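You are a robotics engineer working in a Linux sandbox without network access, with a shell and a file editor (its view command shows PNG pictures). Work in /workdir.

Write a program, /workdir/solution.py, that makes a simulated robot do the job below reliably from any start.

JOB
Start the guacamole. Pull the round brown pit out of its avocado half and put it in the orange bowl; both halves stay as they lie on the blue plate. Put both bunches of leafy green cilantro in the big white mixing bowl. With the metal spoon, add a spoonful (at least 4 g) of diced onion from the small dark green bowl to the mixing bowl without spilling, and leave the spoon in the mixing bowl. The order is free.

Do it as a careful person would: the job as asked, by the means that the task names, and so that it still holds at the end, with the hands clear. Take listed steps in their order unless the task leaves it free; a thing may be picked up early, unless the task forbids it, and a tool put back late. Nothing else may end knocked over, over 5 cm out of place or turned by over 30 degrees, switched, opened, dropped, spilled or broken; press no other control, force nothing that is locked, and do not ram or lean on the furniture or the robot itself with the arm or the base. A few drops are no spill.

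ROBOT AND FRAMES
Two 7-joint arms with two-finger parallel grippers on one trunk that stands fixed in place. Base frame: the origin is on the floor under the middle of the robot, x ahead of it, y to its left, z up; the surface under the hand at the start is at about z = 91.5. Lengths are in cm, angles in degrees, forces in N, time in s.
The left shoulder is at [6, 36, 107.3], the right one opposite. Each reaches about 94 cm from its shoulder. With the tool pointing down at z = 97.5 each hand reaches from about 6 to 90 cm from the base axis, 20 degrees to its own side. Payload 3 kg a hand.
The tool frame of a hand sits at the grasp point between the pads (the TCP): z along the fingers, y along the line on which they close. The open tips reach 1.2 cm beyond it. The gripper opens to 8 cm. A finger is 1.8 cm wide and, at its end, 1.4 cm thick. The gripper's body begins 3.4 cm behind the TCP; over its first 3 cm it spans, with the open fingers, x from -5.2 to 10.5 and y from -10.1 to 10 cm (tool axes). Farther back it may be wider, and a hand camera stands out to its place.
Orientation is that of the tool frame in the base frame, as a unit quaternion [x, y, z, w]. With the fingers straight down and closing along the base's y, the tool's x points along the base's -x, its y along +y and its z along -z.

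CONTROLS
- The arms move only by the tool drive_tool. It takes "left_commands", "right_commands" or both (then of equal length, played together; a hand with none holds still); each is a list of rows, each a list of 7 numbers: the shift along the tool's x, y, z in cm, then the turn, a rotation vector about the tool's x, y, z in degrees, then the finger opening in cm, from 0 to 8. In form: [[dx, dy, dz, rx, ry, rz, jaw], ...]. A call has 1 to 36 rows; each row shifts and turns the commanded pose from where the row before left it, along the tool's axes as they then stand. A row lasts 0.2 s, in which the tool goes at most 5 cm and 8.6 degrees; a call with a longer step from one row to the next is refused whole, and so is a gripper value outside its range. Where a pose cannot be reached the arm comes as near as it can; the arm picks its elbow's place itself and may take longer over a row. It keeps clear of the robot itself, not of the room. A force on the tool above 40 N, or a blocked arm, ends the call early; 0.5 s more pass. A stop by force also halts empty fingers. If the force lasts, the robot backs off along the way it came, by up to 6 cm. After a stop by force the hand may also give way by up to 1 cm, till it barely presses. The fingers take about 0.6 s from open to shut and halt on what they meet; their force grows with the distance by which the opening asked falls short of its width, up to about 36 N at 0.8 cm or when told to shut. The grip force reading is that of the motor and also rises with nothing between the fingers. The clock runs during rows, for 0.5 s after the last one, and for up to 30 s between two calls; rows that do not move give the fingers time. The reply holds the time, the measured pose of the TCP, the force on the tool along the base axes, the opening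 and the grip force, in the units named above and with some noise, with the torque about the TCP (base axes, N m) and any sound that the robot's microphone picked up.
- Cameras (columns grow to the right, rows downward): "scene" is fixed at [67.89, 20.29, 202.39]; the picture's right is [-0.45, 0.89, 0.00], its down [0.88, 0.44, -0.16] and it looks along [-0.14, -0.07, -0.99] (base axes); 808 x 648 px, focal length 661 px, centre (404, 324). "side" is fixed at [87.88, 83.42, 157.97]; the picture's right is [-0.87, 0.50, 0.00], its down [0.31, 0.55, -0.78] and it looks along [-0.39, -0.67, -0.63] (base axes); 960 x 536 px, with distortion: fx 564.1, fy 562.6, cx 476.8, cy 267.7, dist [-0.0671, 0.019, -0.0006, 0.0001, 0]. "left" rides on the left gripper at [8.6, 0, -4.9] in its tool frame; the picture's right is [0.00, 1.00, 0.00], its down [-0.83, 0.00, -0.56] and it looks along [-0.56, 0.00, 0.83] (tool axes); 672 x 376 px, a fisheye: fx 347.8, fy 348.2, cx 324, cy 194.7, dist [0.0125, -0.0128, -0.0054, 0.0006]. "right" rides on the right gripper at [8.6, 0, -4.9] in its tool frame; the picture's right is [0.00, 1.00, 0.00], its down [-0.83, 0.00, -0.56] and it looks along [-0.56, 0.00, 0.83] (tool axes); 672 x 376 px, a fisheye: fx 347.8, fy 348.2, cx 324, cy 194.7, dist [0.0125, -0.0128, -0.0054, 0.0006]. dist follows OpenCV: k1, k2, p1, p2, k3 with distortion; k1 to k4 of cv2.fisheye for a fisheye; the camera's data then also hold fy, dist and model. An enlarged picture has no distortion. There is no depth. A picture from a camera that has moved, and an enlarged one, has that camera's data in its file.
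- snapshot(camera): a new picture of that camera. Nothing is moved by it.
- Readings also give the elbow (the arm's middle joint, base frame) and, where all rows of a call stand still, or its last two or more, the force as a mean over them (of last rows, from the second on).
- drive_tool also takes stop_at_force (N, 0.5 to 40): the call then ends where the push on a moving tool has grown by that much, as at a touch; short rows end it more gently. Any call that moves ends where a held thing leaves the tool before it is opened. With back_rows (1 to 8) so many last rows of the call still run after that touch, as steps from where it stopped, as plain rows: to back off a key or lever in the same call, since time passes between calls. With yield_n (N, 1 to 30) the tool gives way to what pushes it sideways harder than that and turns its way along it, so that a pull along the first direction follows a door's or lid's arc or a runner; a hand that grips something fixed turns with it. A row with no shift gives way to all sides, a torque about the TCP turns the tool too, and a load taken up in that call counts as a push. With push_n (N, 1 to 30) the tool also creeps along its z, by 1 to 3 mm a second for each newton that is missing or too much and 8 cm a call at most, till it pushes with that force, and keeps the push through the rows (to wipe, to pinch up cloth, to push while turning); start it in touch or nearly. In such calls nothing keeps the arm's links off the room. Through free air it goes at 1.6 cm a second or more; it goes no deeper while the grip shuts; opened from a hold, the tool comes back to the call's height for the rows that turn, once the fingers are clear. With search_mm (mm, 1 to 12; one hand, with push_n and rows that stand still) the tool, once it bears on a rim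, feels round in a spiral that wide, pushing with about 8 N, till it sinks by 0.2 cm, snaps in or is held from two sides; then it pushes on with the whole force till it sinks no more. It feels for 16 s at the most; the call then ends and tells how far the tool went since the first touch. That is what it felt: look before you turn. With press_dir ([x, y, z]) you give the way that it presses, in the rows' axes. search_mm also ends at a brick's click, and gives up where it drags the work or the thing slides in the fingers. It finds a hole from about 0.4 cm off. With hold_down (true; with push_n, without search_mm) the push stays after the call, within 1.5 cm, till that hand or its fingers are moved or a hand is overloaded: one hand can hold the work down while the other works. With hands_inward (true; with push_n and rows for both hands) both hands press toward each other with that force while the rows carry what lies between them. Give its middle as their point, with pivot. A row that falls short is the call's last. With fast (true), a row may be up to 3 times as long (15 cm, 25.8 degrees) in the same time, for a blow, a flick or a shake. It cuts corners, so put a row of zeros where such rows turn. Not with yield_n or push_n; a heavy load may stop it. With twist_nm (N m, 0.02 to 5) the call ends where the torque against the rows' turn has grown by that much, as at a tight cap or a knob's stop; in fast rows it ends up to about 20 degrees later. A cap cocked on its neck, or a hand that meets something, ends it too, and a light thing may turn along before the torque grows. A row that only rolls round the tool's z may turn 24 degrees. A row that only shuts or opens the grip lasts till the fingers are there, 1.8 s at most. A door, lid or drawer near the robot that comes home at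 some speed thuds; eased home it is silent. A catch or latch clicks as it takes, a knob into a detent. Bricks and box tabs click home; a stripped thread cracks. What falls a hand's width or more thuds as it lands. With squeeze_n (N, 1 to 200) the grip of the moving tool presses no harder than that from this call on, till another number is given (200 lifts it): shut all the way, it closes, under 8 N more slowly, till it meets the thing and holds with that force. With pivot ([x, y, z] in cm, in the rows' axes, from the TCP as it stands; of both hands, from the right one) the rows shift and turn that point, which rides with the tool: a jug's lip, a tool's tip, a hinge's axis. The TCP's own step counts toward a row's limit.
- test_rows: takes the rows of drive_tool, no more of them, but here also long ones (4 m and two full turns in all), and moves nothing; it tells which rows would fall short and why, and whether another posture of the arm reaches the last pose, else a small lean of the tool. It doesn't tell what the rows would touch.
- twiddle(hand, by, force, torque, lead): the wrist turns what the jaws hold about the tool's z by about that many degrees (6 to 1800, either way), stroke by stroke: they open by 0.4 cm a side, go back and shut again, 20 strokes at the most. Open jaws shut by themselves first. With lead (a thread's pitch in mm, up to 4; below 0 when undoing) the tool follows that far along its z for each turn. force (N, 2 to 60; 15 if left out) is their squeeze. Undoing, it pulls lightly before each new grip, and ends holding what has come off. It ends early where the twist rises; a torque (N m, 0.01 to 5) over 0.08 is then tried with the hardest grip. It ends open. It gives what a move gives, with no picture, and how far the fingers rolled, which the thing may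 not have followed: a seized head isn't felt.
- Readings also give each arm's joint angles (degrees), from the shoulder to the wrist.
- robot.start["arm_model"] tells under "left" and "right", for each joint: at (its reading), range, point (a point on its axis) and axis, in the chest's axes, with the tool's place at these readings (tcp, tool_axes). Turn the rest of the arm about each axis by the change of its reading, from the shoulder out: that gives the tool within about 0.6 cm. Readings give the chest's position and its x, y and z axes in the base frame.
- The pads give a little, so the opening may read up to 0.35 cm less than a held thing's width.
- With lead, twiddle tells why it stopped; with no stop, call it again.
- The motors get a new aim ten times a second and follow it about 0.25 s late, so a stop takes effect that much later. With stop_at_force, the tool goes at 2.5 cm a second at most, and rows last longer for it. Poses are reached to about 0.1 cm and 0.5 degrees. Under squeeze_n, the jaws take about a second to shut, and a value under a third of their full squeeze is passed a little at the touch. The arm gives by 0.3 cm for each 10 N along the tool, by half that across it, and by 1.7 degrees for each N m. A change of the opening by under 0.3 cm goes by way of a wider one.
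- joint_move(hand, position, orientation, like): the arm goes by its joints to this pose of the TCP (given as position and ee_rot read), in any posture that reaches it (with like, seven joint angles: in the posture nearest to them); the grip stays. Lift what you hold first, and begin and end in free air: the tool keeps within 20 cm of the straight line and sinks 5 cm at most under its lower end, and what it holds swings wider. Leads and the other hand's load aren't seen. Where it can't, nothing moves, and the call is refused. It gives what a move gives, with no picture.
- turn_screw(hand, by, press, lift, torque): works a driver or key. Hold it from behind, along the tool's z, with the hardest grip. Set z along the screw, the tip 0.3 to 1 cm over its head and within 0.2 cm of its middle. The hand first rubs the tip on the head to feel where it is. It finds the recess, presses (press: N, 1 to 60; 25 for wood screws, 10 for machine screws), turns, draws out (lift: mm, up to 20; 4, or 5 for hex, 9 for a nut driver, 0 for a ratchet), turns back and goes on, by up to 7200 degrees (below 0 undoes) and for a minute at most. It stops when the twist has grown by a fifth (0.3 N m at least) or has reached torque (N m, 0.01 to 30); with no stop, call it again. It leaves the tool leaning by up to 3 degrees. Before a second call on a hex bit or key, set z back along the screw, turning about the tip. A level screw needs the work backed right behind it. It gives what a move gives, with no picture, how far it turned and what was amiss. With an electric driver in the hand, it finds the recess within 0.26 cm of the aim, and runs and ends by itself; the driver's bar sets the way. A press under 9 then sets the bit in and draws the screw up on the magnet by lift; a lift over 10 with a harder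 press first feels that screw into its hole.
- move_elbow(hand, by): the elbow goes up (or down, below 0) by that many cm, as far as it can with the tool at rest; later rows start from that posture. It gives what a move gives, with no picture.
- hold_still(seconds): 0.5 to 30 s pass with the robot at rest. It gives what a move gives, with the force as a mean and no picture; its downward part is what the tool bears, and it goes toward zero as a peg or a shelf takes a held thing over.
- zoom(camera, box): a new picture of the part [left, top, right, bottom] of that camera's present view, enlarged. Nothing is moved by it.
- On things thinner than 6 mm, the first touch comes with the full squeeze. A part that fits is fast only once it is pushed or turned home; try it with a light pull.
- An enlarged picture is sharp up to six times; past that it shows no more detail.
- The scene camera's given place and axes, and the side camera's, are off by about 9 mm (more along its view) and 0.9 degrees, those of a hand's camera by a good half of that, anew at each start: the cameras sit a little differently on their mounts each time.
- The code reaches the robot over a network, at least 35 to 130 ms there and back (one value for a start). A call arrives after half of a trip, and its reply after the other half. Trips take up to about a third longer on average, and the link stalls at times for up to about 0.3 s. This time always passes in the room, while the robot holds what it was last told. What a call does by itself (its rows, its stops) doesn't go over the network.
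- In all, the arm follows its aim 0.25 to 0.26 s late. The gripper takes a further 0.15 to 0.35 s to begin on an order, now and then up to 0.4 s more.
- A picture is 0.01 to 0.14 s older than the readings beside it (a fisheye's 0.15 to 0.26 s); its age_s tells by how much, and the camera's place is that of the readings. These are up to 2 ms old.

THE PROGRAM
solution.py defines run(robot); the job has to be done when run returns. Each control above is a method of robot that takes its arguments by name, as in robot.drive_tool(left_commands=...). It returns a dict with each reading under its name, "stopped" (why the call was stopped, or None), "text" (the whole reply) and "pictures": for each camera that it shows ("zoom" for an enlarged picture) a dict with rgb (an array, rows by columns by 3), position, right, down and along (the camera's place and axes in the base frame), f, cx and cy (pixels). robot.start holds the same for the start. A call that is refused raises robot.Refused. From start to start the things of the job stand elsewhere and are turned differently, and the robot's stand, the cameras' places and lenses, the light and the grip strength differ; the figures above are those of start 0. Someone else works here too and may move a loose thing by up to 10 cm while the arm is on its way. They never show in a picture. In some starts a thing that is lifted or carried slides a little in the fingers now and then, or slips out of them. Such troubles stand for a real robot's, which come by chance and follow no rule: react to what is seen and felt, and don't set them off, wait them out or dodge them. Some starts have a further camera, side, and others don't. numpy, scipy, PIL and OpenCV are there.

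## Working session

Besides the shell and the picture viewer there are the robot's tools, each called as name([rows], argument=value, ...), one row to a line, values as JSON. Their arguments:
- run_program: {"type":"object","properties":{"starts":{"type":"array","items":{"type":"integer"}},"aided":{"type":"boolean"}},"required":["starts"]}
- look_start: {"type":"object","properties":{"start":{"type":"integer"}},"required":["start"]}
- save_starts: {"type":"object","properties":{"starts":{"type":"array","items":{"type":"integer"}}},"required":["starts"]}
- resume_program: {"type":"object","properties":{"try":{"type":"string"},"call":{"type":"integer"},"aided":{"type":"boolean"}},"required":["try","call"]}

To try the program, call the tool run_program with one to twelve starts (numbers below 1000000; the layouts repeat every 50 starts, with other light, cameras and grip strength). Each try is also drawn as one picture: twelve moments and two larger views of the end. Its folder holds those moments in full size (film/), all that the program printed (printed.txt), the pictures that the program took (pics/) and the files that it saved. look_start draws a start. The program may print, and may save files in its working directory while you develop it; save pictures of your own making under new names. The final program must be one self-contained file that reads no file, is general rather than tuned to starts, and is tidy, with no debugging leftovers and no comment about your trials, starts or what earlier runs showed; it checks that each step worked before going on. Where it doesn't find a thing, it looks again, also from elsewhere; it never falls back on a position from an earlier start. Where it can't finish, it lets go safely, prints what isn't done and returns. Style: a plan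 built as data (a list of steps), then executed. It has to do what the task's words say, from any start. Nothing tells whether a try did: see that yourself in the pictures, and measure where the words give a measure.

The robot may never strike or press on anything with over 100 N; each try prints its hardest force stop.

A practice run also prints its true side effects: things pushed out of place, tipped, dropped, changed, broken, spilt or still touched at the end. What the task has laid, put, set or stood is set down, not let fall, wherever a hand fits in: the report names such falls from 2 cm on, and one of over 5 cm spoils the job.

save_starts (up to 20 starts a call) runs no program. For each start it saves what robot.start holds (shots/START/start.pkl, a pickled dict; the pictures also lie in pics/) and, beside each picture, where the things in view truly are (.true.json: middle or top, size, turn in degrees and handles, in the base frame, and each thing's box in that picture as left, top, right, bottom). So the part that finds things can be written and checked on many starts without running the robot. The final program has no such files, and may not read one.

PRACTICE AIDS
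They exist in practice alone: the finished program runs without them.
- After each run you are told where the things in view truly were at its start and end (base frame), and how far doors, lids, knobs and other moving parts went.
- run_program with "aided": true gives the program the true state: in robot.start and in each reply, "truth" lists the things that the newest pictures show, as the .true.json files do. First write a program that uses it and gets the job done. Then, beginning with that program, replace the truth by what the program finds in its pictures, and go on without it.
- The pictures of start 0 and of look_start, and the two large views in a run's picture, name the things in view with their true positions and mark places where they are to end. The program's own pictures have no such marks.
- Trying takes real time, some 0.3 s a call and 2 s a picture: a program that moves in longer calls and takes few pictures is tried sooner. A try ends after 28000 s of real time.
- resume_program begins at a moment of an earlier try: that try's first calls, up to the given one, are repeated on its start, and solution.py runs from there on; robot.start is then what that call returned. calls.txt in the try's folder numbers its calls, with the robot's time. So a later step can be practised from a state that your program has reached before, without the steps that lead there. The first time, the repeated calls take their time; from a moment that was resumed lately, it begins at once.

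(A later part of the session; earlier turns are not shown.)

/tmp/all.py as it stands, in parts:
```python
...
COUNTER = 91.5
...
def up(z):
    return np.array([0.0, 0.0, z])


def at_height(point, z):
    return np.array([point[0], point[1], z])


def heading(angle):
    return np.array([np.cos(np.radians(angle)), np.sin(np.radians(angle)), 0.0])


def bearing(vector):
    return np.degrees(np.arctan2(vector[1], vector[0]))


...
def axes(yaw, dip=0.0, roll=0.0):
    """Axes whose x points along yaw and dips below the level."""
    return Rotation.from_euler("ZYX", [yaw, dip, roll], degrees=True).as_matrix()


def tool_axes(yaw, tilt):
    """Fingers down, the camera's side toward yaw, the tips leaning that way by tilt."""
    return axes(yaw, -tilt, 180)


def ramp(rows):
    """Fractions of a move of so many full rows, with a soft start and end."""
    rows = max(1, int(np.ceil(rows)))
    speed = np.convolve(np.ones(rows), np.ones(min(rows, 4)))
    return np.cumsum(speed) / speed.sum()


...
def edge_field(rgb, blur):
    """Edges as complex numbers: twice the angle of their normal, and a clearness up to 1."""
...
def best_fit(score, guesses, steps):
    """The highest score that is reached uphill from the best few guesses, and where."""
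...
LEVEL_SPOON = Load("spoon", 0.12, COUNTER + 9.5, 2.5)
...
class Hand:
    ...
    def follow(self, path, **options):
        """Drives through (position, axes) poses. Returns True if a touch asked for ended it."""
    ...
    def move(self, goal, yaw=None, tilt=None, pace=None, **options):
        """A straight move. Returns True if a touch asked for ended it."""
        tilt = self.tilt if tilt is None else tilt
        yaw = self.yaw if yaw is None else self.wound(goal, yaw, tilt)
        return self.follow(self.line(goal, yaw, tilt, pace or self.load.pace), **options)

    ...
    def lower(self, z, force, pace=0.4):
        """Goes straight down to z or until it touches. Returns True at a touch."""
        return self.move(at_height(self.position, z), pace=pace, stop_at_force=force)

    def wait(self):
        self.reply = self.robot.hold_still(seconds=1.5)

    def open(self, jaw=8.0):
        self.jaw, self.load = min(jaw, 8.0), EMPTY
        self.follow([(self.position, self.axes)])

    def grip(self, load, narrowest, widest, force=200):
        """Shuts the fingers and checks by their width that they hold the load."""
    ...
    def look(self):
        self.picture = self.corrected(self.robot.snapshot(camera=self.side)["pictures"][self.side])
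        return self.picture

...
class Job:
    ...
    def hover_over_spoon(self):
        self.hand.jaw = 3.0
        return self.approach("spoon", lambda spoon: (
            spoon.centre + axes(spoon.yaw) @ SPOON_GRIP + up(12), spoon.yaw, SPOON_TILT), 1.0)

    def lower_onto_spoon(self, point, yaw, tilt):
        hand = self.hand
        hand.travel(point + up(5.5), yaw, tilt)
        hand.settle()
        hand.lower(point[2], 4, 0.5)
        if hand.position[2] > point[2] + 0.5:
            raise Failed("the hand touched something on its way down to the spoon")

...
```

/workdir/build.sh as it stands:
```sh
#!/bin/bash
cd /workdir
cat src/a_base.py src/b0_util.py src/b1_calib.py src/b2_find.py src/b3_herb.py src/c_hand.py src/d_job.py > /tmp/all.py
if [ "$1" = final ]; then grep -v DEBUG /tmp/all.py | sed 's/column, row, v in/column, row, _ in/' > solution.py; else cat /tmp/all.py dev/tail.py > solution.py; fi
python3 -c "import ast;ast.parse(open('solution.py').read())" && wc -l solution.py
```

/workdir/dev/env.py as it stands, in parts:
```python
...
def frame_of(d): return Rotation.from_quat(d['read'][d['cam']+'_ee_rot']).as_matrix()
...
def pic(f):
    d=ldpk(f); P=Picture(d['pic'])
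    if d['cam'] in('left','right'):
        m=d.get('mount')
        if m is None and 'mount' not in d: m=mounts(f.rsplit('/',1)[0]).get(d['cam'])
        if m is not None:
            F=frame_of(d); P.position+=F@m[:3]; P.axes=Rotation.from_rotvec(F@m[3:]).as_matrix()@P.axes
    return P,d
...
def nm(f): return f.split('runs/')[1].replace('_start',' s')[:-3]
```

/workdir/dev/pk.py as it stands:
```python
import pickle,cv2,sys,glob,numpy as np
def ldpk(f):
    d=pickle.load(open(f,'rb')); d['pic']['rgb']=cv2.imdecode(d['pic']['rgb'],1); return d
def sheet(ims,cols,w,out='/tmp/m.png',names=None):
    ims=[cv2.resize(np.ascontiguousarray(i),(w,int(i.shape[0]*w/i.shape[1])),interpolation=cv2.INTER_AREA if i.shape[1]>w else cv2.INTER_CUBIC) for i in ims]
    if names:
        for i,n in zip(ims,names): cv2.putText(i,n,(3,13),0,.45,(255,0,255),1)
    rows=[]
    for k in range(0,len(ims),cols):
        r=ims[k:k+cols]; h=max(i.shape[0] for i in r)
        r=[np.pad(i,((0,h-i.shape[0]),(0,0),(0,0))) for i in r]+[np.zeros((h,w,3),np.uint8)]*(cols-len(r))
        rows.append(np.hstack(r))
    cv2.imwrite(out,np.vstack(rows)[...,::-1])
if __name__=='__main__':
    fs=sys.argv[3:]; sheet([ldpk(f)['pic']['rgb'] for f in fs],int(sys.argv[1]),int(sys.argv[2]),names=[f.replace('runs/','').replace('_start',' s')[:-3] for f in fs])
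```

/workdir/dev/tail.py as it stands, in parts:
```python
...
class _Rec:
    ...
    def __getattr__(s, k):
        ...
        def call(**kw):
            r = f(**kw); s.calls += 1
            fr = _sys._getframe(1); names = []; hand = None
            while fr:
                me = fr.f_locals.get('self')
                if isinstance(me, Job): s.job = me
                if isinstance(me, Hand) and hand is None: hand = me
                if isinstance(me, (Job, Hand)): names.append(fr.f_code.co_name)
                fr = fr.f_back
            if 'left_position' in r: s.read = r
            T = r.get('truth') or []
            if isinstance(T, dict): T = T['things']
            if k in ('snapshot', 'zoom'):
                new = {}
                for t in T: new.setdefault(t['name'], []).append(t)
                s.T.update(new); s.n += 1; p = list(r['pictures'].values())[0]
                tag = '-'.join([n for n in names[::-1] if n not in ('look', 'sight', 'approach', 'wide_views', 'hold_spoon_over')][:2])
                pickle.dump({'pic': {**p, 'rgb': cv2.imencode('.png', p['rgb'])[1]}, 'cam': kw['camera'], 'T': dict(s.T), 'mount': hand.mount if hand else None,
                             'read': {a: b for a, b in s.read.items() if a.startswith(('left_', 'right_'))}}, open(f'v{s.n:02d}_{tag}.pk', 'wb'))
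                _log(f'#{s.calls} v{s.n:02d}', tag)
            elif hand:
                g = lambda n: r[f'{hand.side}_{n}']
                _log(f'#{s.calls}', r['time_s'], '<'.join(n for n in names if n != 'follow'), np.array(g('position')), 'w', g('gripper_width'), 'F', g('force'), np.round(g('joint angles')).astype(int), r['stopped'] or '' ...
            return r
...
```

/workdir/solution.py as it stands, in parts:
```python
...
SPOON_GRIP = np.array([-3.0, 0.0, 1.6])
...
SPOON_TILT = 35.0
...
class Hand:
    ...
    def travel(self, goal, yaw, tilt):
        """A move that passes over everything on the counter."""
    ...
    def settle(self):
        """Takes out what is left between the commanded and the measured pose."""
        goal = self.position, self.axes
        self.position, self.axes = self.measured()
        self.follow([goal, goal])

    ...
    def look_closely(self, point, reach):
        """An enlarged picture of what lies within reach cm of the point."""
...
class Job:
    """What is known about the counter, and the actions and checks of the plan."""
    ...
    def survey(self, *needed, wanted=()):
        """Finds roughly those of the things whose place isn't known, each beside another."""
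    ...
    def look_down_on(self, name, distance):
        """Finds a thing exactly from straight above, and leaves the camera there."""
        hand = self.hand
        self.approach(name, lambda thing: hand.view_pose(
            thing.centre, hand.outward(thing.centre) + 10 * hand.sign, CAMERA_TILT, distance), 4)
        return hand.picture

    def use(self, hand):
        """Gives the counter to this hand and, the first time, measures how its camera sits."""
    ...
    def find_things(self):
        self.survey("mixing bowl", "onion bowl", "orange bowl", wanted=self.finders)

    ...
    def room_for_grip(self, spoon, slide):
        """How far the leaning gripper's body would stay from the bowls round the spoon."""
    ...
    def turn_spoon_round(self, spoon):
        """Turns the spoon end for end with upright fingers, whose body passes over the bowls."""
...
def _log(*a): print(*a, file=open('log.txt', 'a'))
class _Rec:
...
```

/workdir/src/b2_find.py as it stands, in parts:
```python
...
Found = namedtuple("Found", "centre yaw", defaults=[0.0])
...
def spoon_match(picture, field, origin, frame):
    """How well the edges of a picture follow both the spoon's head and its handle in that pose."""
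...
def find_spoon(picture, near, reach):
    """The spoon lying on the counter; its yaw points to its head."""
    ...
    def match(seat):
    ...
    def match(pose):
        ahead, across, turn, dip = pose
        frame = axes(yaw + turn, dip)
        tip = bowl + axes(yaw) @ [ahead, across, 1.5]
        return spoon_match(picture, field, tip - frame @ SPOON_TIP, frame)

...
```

View /tmp/m.png

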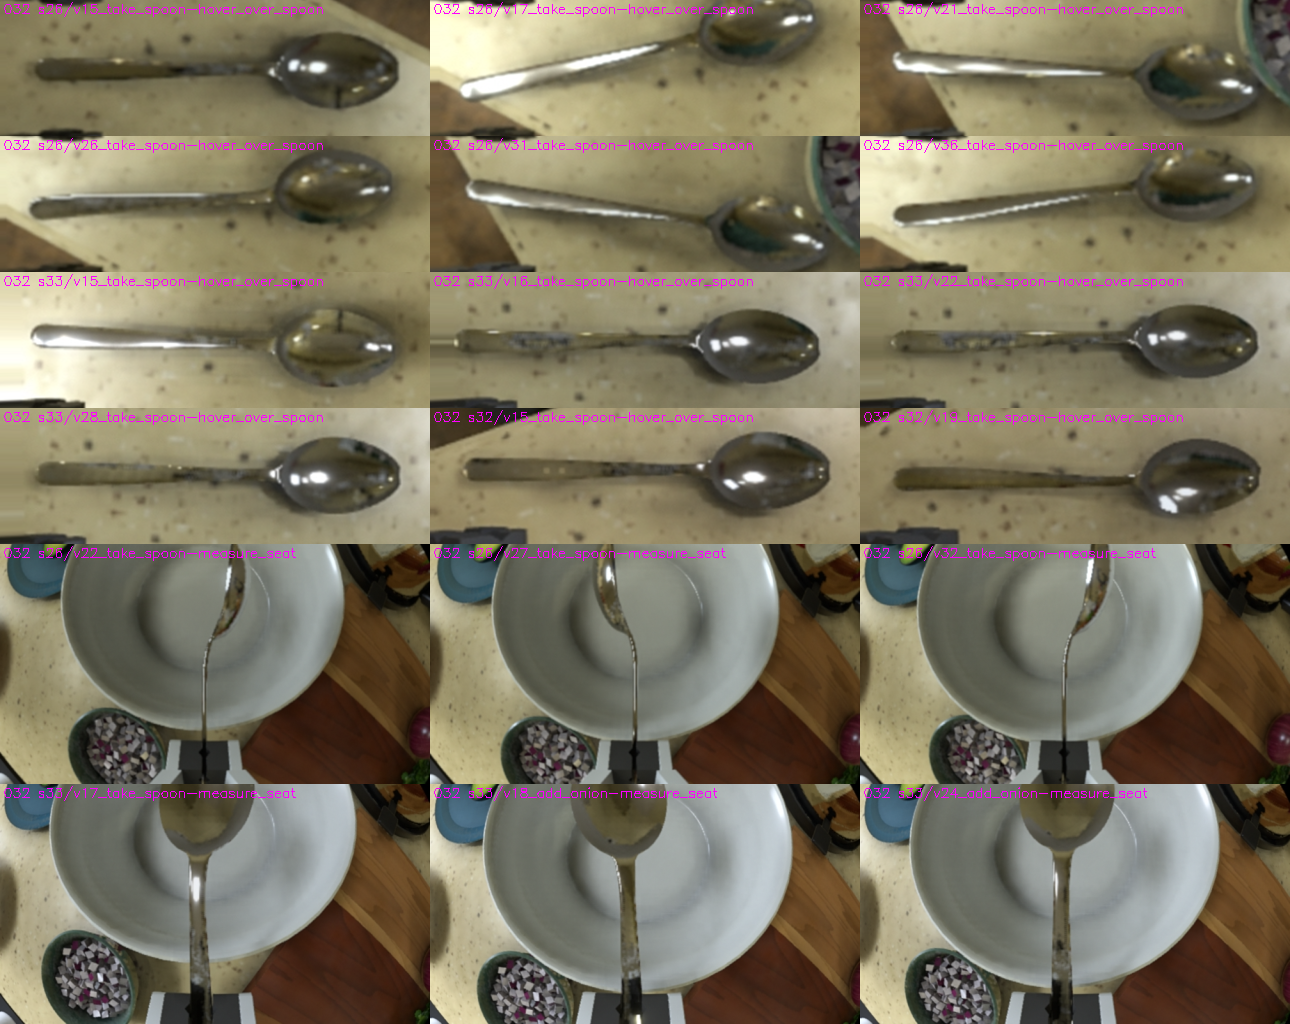

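```bash
cd /workdir; cat dev/exp.sh; sed -n 58,66p runs/032_start26/calls.txt | cut -c1-120; grep -n "^#6[0-5] " runs/032_start26/log.txt | cut -c1-100; grep -n "^#6[0-5] " runs/032_start32/log.txt | cut -c1-100
cat > /tmp/exp1.py <<'E'
def run(robot):
    job = resumed(robot); hand = job.hand = job.hands[0]; R = job.robot
    def state(tag):
        hand.look(); t = R.T['spoon'][0]
        print(tag, 'tilt', t['tilt'], 'size', t['size'], 'c', t['centre'], 'yaw', t['yaw'], 'w', hand.width)
    def hover():
        s = job.hover_over_spoon(); state('lying'); return s
    hand.jaw = 3.0
    for k, spoil in enumerate((12, -12, 22, -22, 0)):
        spoon = hover()
        neck = spoon.centre + 0.8 * heading(spoon.yaw) + up(2.2)
        job.lower_onto_spoon(neck, spoon.yaw, 0)
        hand.grip(LEVEL_SPOON, 0.1, 1.5); state(' pinched')
        z = hand.position[2]
        hand.move(hand.position + up(1.5), pace=0.5); state(' lifted')
        hand.wait(); hand.wait(); state(' waited')
        hand.lower(z + 0.1, 3, 0.3); hand.open(3.0); state(' released')
        if spoil:
            hand.grip(LEVEL_SPOON, 0.1, 1.5)
            p, yaw = hand.position, hand.yaw
            hand.follow([(p + up(0.025 * abs(spoil) * f), axes(yaw, 0, spoil * f) @ tool_axes(0, 0)) for f in ramp(4)])
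            hand.open(2.0); state(f' spoiled {spoil}')
            hand.follow([(hand.position + up(4), hand.axes), (hand.position + up(5), tool_axes(yaw, 0))])
E
```

```text
#!/bin/bash
# dev/exp.sh RUN EXPFILE : solution.py = program + experiment, with the mounts of that run
cd /workdir; ./build.sh >/dev/null
python3 - "$1" >> solution.py <<'P'
import sys,glob,pickle
M={}
for f in sorted(glob.glob(f'/workdir/runs/{sys.argv[1]}/v*.pk')):
    d=pickle.load(open(f,'rb'))
    if d['mount'] is not None and d['cam'] in('left','right'): M[d['cam']]=[float(v) for v in d['mount']]
print('MOUNTS =',M)
print('''
def resumed(robot):
    robot = _Rec(robot); robot.start = dict(robot.start)
    robot.start.setdefault("arm_model", {s: {"point": [[6, 36 * k, 0]]} for s, k in (("left", 1), ("right", -1))})
    robot.start.setdefault("chest position", [0, 0, 107.3])
    job = Job(robot)
    for h in job.hands:
        if h.side in MOUNTS: h.mount = np.array(MOUNTS[h.side])
        h.jaw = min(8.0, h.width)
    return job
''')
P
cat "$2" >> solution.py
58 123.8 s drive_tool
59 131.6 s drive_tool
60 135.9 s drive_tool
61 136.0 s snapshot
62 138.5 s drive_tool
63 138.6 s snapshot
64 141.6 s drive_tool
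65 142.6 s drive_tool
66 146.0 s drive_tool
77:#60 135.9 travel<approach<hover_over_spoon<take_spoon [ 45.31  18.37 104.95] w 2.96 F [-0.1, -0.5
78:#61 v16 take_spoon-hover_over_spoon
80:#62 138.5 travel<approach<hover_over_spoon<take_spoon [ 44.79  17.49 104.94] w 2.96 F [0.5, -0.2,
81:#63 v17 take_spoon-hover_over_spoon
83:#64 141.6 travel<lower_onto_spoon<take_spoon [45.15 17.6  98.56] w 2.96 F [-0.5, 0.4, -0.8] [ -8 
84:#65 142.6 settle<lower_onto_spoon<take_spoon [45.28 17.49 98.65] w 2.96 F [0.0, -0.5, -0.6] [ -8 
79:#60 128.3 travel<approach<hover_over_spoon<take_spoon [ 41.17  11.29 105.01] w 2.99 F [-0.2, 0.0,
80:#61 v18 take_spoon-hover_over_spoon
82:#62 131.0 travel<approach<hover_over_spoon<take_spoon [ 41.41  10.17 104.99] w 2.99 F [-0.5, 0.2,
83:#63 v19 take_spoon-hover_over_spoon
86:#64 134.0 travel<lower_onto_spoon<take_spoon [41.44 10.22 98.42] w 2.99 F [0.5, -0.4, 0.6] [ 20  
87:#65 135.1 settle<lower_onto_spoon<take_spoon [41.7  10.13 98.7 ] w 2.99 F [-0.7, 0.9, 0.1] [ 20  
```

```bash
cd /workdir; sed -i 's/    hand.jaw = 3.0\n//' /tmp/exp1.py; python3 - <<'E'
s=open('/tmp/exp1.py').read()
s=s.replace("    hand.jaw = 3.0\n","    hand.jaw = 3.0\n    job.places['spoon'] = Found(at_height(hand.position, COUNTER) + 3 * heading(hand.yaw), hand.yaw); job.known.add('spoon')\n")
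open('/tmp/exp1.py','w').write(s)
E
dev/exp.sh 032_start26 /tmp/exp1.py
```

```text
(no output)
```

resume_program(try="032_start26", call=62, aided=true)

```text
start 26: the program ran to its end; ended at 351 s after 125 calls; force stops 0; side effects: none; picture: runs/036_start26/film.png
truly, at the start (base frame, cm): avocado pit middle [77.0, 35.2, 95.3], turned 180.0 degrees; serving bowl middle [51.1, 41.6, 94.3], turned 149.0 degrees; cilantro bunch middle [69.8, -26.5, 96.7], turned 180.0 degrees; mixing bowl middle [77.0, 14.5, 96.3], turned 180.0 degrees; cilantro bunch middle [69.1, -32.1, 97.3], turned 180.0 degrees; spoon middle [46.6, 15.7, 92.4], turned 117.0 degrees; onion prep bowl middle [59.5, 12.0, 94.0], turned 180.0 degrees; cutting board middle [72.3, -24.0, 92.5], turned -179.0 degrees; red onion middle [82.5, -19.7, 96.8], turned -160.0 degrees; unpitted avocado flesh middle [75.8, 35.0, 93.6], turned -172.0 degrees; avocado skin middle [75.8, 35.0, 93.5], turned -172.0 degrees; lime half middle [65.4, -37.8, 94.8], turned -140.0 degrees; pepper shaker middle [83.6, -30.3, 98.0], turned -95.0 degrees; pitted avocado flesh middle [75.9, 43.0, 93.6], turned 12.0 degrees; avocado skin middle [75.9, 43.0, 93.5], turned 12.0 degrees; blue plate middle [76.0, 39.0, 92.5], turned 180.0 degrees
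truly, at the end (base frame, cm): avocado pit middle [51.3, 41.5, 94.1], turned 180.0 degrees; serving bowl middle [51.1, 41.6, 94.3], turned 149.0 degrees; cilantro bunch middle [69.8, -26.5, 96.7], turned 180.0 degrees; mixing bowl middle [77.0, 14.5, 96.3], turned 180.0 degrees; cilantro bunch middle [69.1, -32.1, 97.3], turned 180.0 degrees; spoon middle [46.1, 15.7, 92.4], turned -42.0 degrees; onion prep bowl middle [59.5, 12.0, 94.0], turned 180.0 degrees; cutlery drawer middle [61.7, 36.5, 75.2], slid to 0.0 (shut 0.0, open 36.0); unpitted avocado flesh middle [75.5, 35.0, 93.6], turned -173.0 degrees; avocado skin middle [75.5, 35.0, 93.5], turned -173.0 degrees; blue plate middle [76.0, 39.0, 92.5], turned 180.0 degrees; avocado skin middle [75.9, 43.0, 93.5], turned 12.0 degrees; pitted avocado flesh middle [75.9, 43.0, 93.6], turned 12.0 degrees; lime half middle [65.4, -37.8, 94.8], turned -140.0 degrees
truly, parts that move: kettle switch turns from 0 (shut) to 14 (open) degrees: 0 at the start, 0 to 0 on the way, 0 at the end; kettle lid turns from 0 (shut) to 82 (open) degrees: -0 at the start, -0 to -0 on the way, -0 at the end; dishwasher power button slides from 0 (shut) to 2 (open) mm: -0 at the start, -0 to -0 on the way, -0 at the end; dishwasher start button slides from 0 (shut) to 2 (open) mm: -0 at the start, -0 to -0 on the way, -0 at the end; cutlery drawer slides from 0 (shut) to 360 (open) mm: 0 at the start, 0 to 0 on the way, 0 at the end
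lying tilt 0 size [18.9, 3.9, 1.8] c [46.5, 15.7, 92.4] yaw -50.0 w 2.97
 pinched tilt 0 size [18.9, 3.9, 1.8] c [46.6, 15.8, 92.4] yaw -49.0 w 0.58
 lifted tilt 0 size [18.9, 3.9, 1.8] c [46.5, 15.9, 93.8] yaw -48.0 w 0.58
 waited tilt 0 size [18.9, 3.9, 1.8] c [46.5, 15.9, 93.8] yaw -48.0 w 0.58
 released tilt 0 size [18.9, 3.9, 1.8] c [46.6, 15.8, 92.4] yaw -48.0 w 2.97
 spoiled 12 tilt 17 size [18.9, 3.9, 1.8] c [46.8, 16.0, 92.4] yaw -49.0 w 2.07
lying tilt 17 size [18.9, 3.9, 1.8] c [46.8, 16.0, 92.4] yaw -49.0 w 2.95
 pinched tilt 17 size [18.9, 3.9, 1.8] c [46.7, 15.9, 92.4] yaw -47.0 w 0.55
 lifted tilt 17 size [18.9, 3.9, 1.8] c [46.6, 15.9, 93.9] yaw -47.0 w 0.55
 waited tilt 17 size [18.9, 3.9, 1.8] c [46.5, 15.9, 93.9] yaw -47.0 w 0.55
 released tilt 17 size [18.9, 3.9, 1.8] c [46.5, 15.8, 92.4] yaw -47.0 w 2.94
 spoiled -12 tilt 4 size [18.9, 3.9, 1.8] c [46.4, 15.6, 92.4] yaw -47.0 w 1.96
lying tilt 4 size [18.9, 3.9, 1.8] c [46.4, 15.6, 92.4] yaw -47.0 w 2.95
 pinched tilt 6 size [18.9, 3.9, 1.8] c [46.2, 15.5, 92.4] yaw -44.0 w 0.57
 lifted tilt 6 size [18.9, 3.9, 1.8] c [46.3, 15.5, 94.0] yaw -44.0 w 0.57
 waited tilt 6 size [18.9, 3.9, 1.8] c [46.3, 15.5, 94.0] yaw -44.0 w 0.57
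 released tilt 0 size [18.9, 3.9, 1.8] c [46.4, 15.6, 92.4] yaw -44.0 w 2.98
 spoiled 22 tilt 17 size [18.9, 3.9, 1.8] c [46.8, 16.1, 92.4] yaw -44.0 w 2.08
lying tilt 17 size [18.9, 3.9, 1.8] c [46.8, 16.1, 92.4] yaw -44.0 w 2.98
 pinched tilt 16 size [18.9, 3.9, 1.8] c [46.8, 16.2, 92.4] yaw -43.0 w 0.57
 lifted tilt 16 size [18.9, 3.9, 1.8] c [46.7, 16.2, 93.8] yaw -43.0 w 0.57
 waited tilt 16 size [18.9, 3.9, 1.8] c [46.7, 16.2, 93.8] yaw -43.0 w 0.57
 released tilt 17 size [18.9, 3.9, 1.8] c [46.7, 16.1, 92.4] yaw -43.0 w 2.94
 spoiled -22 tilt 4 size [18.9, 3.9, 1.8] c [46.2, 15.7, 92.4] yaw -43.0 w 2.03
lying tilt 4 size [18.9, 3.9, 1.8] c [46.2, 15.7, 92.4] yaw -43.0 w 3.03
 pinched tilt 4 size [18.9, 3.9, 1.8] c [46.2, 15.7, 92.4] yaw -42.0 w 0.57
 lifted tilt 4 size [18.9, 3.9, 1.8] c [46.1, 15.8, 94.0] yaw -42.0 w 0.57
 waited tilt 4 size [18.9, 3.9, 1.8] c [46.1, 15.8, 93.9] yaw -42.0 w 0.57
 released tilt 4 size [18.9, 3.9, 1.8] c [46.1, 15.7, 92.4] yaw -42.0 w 2.97
```

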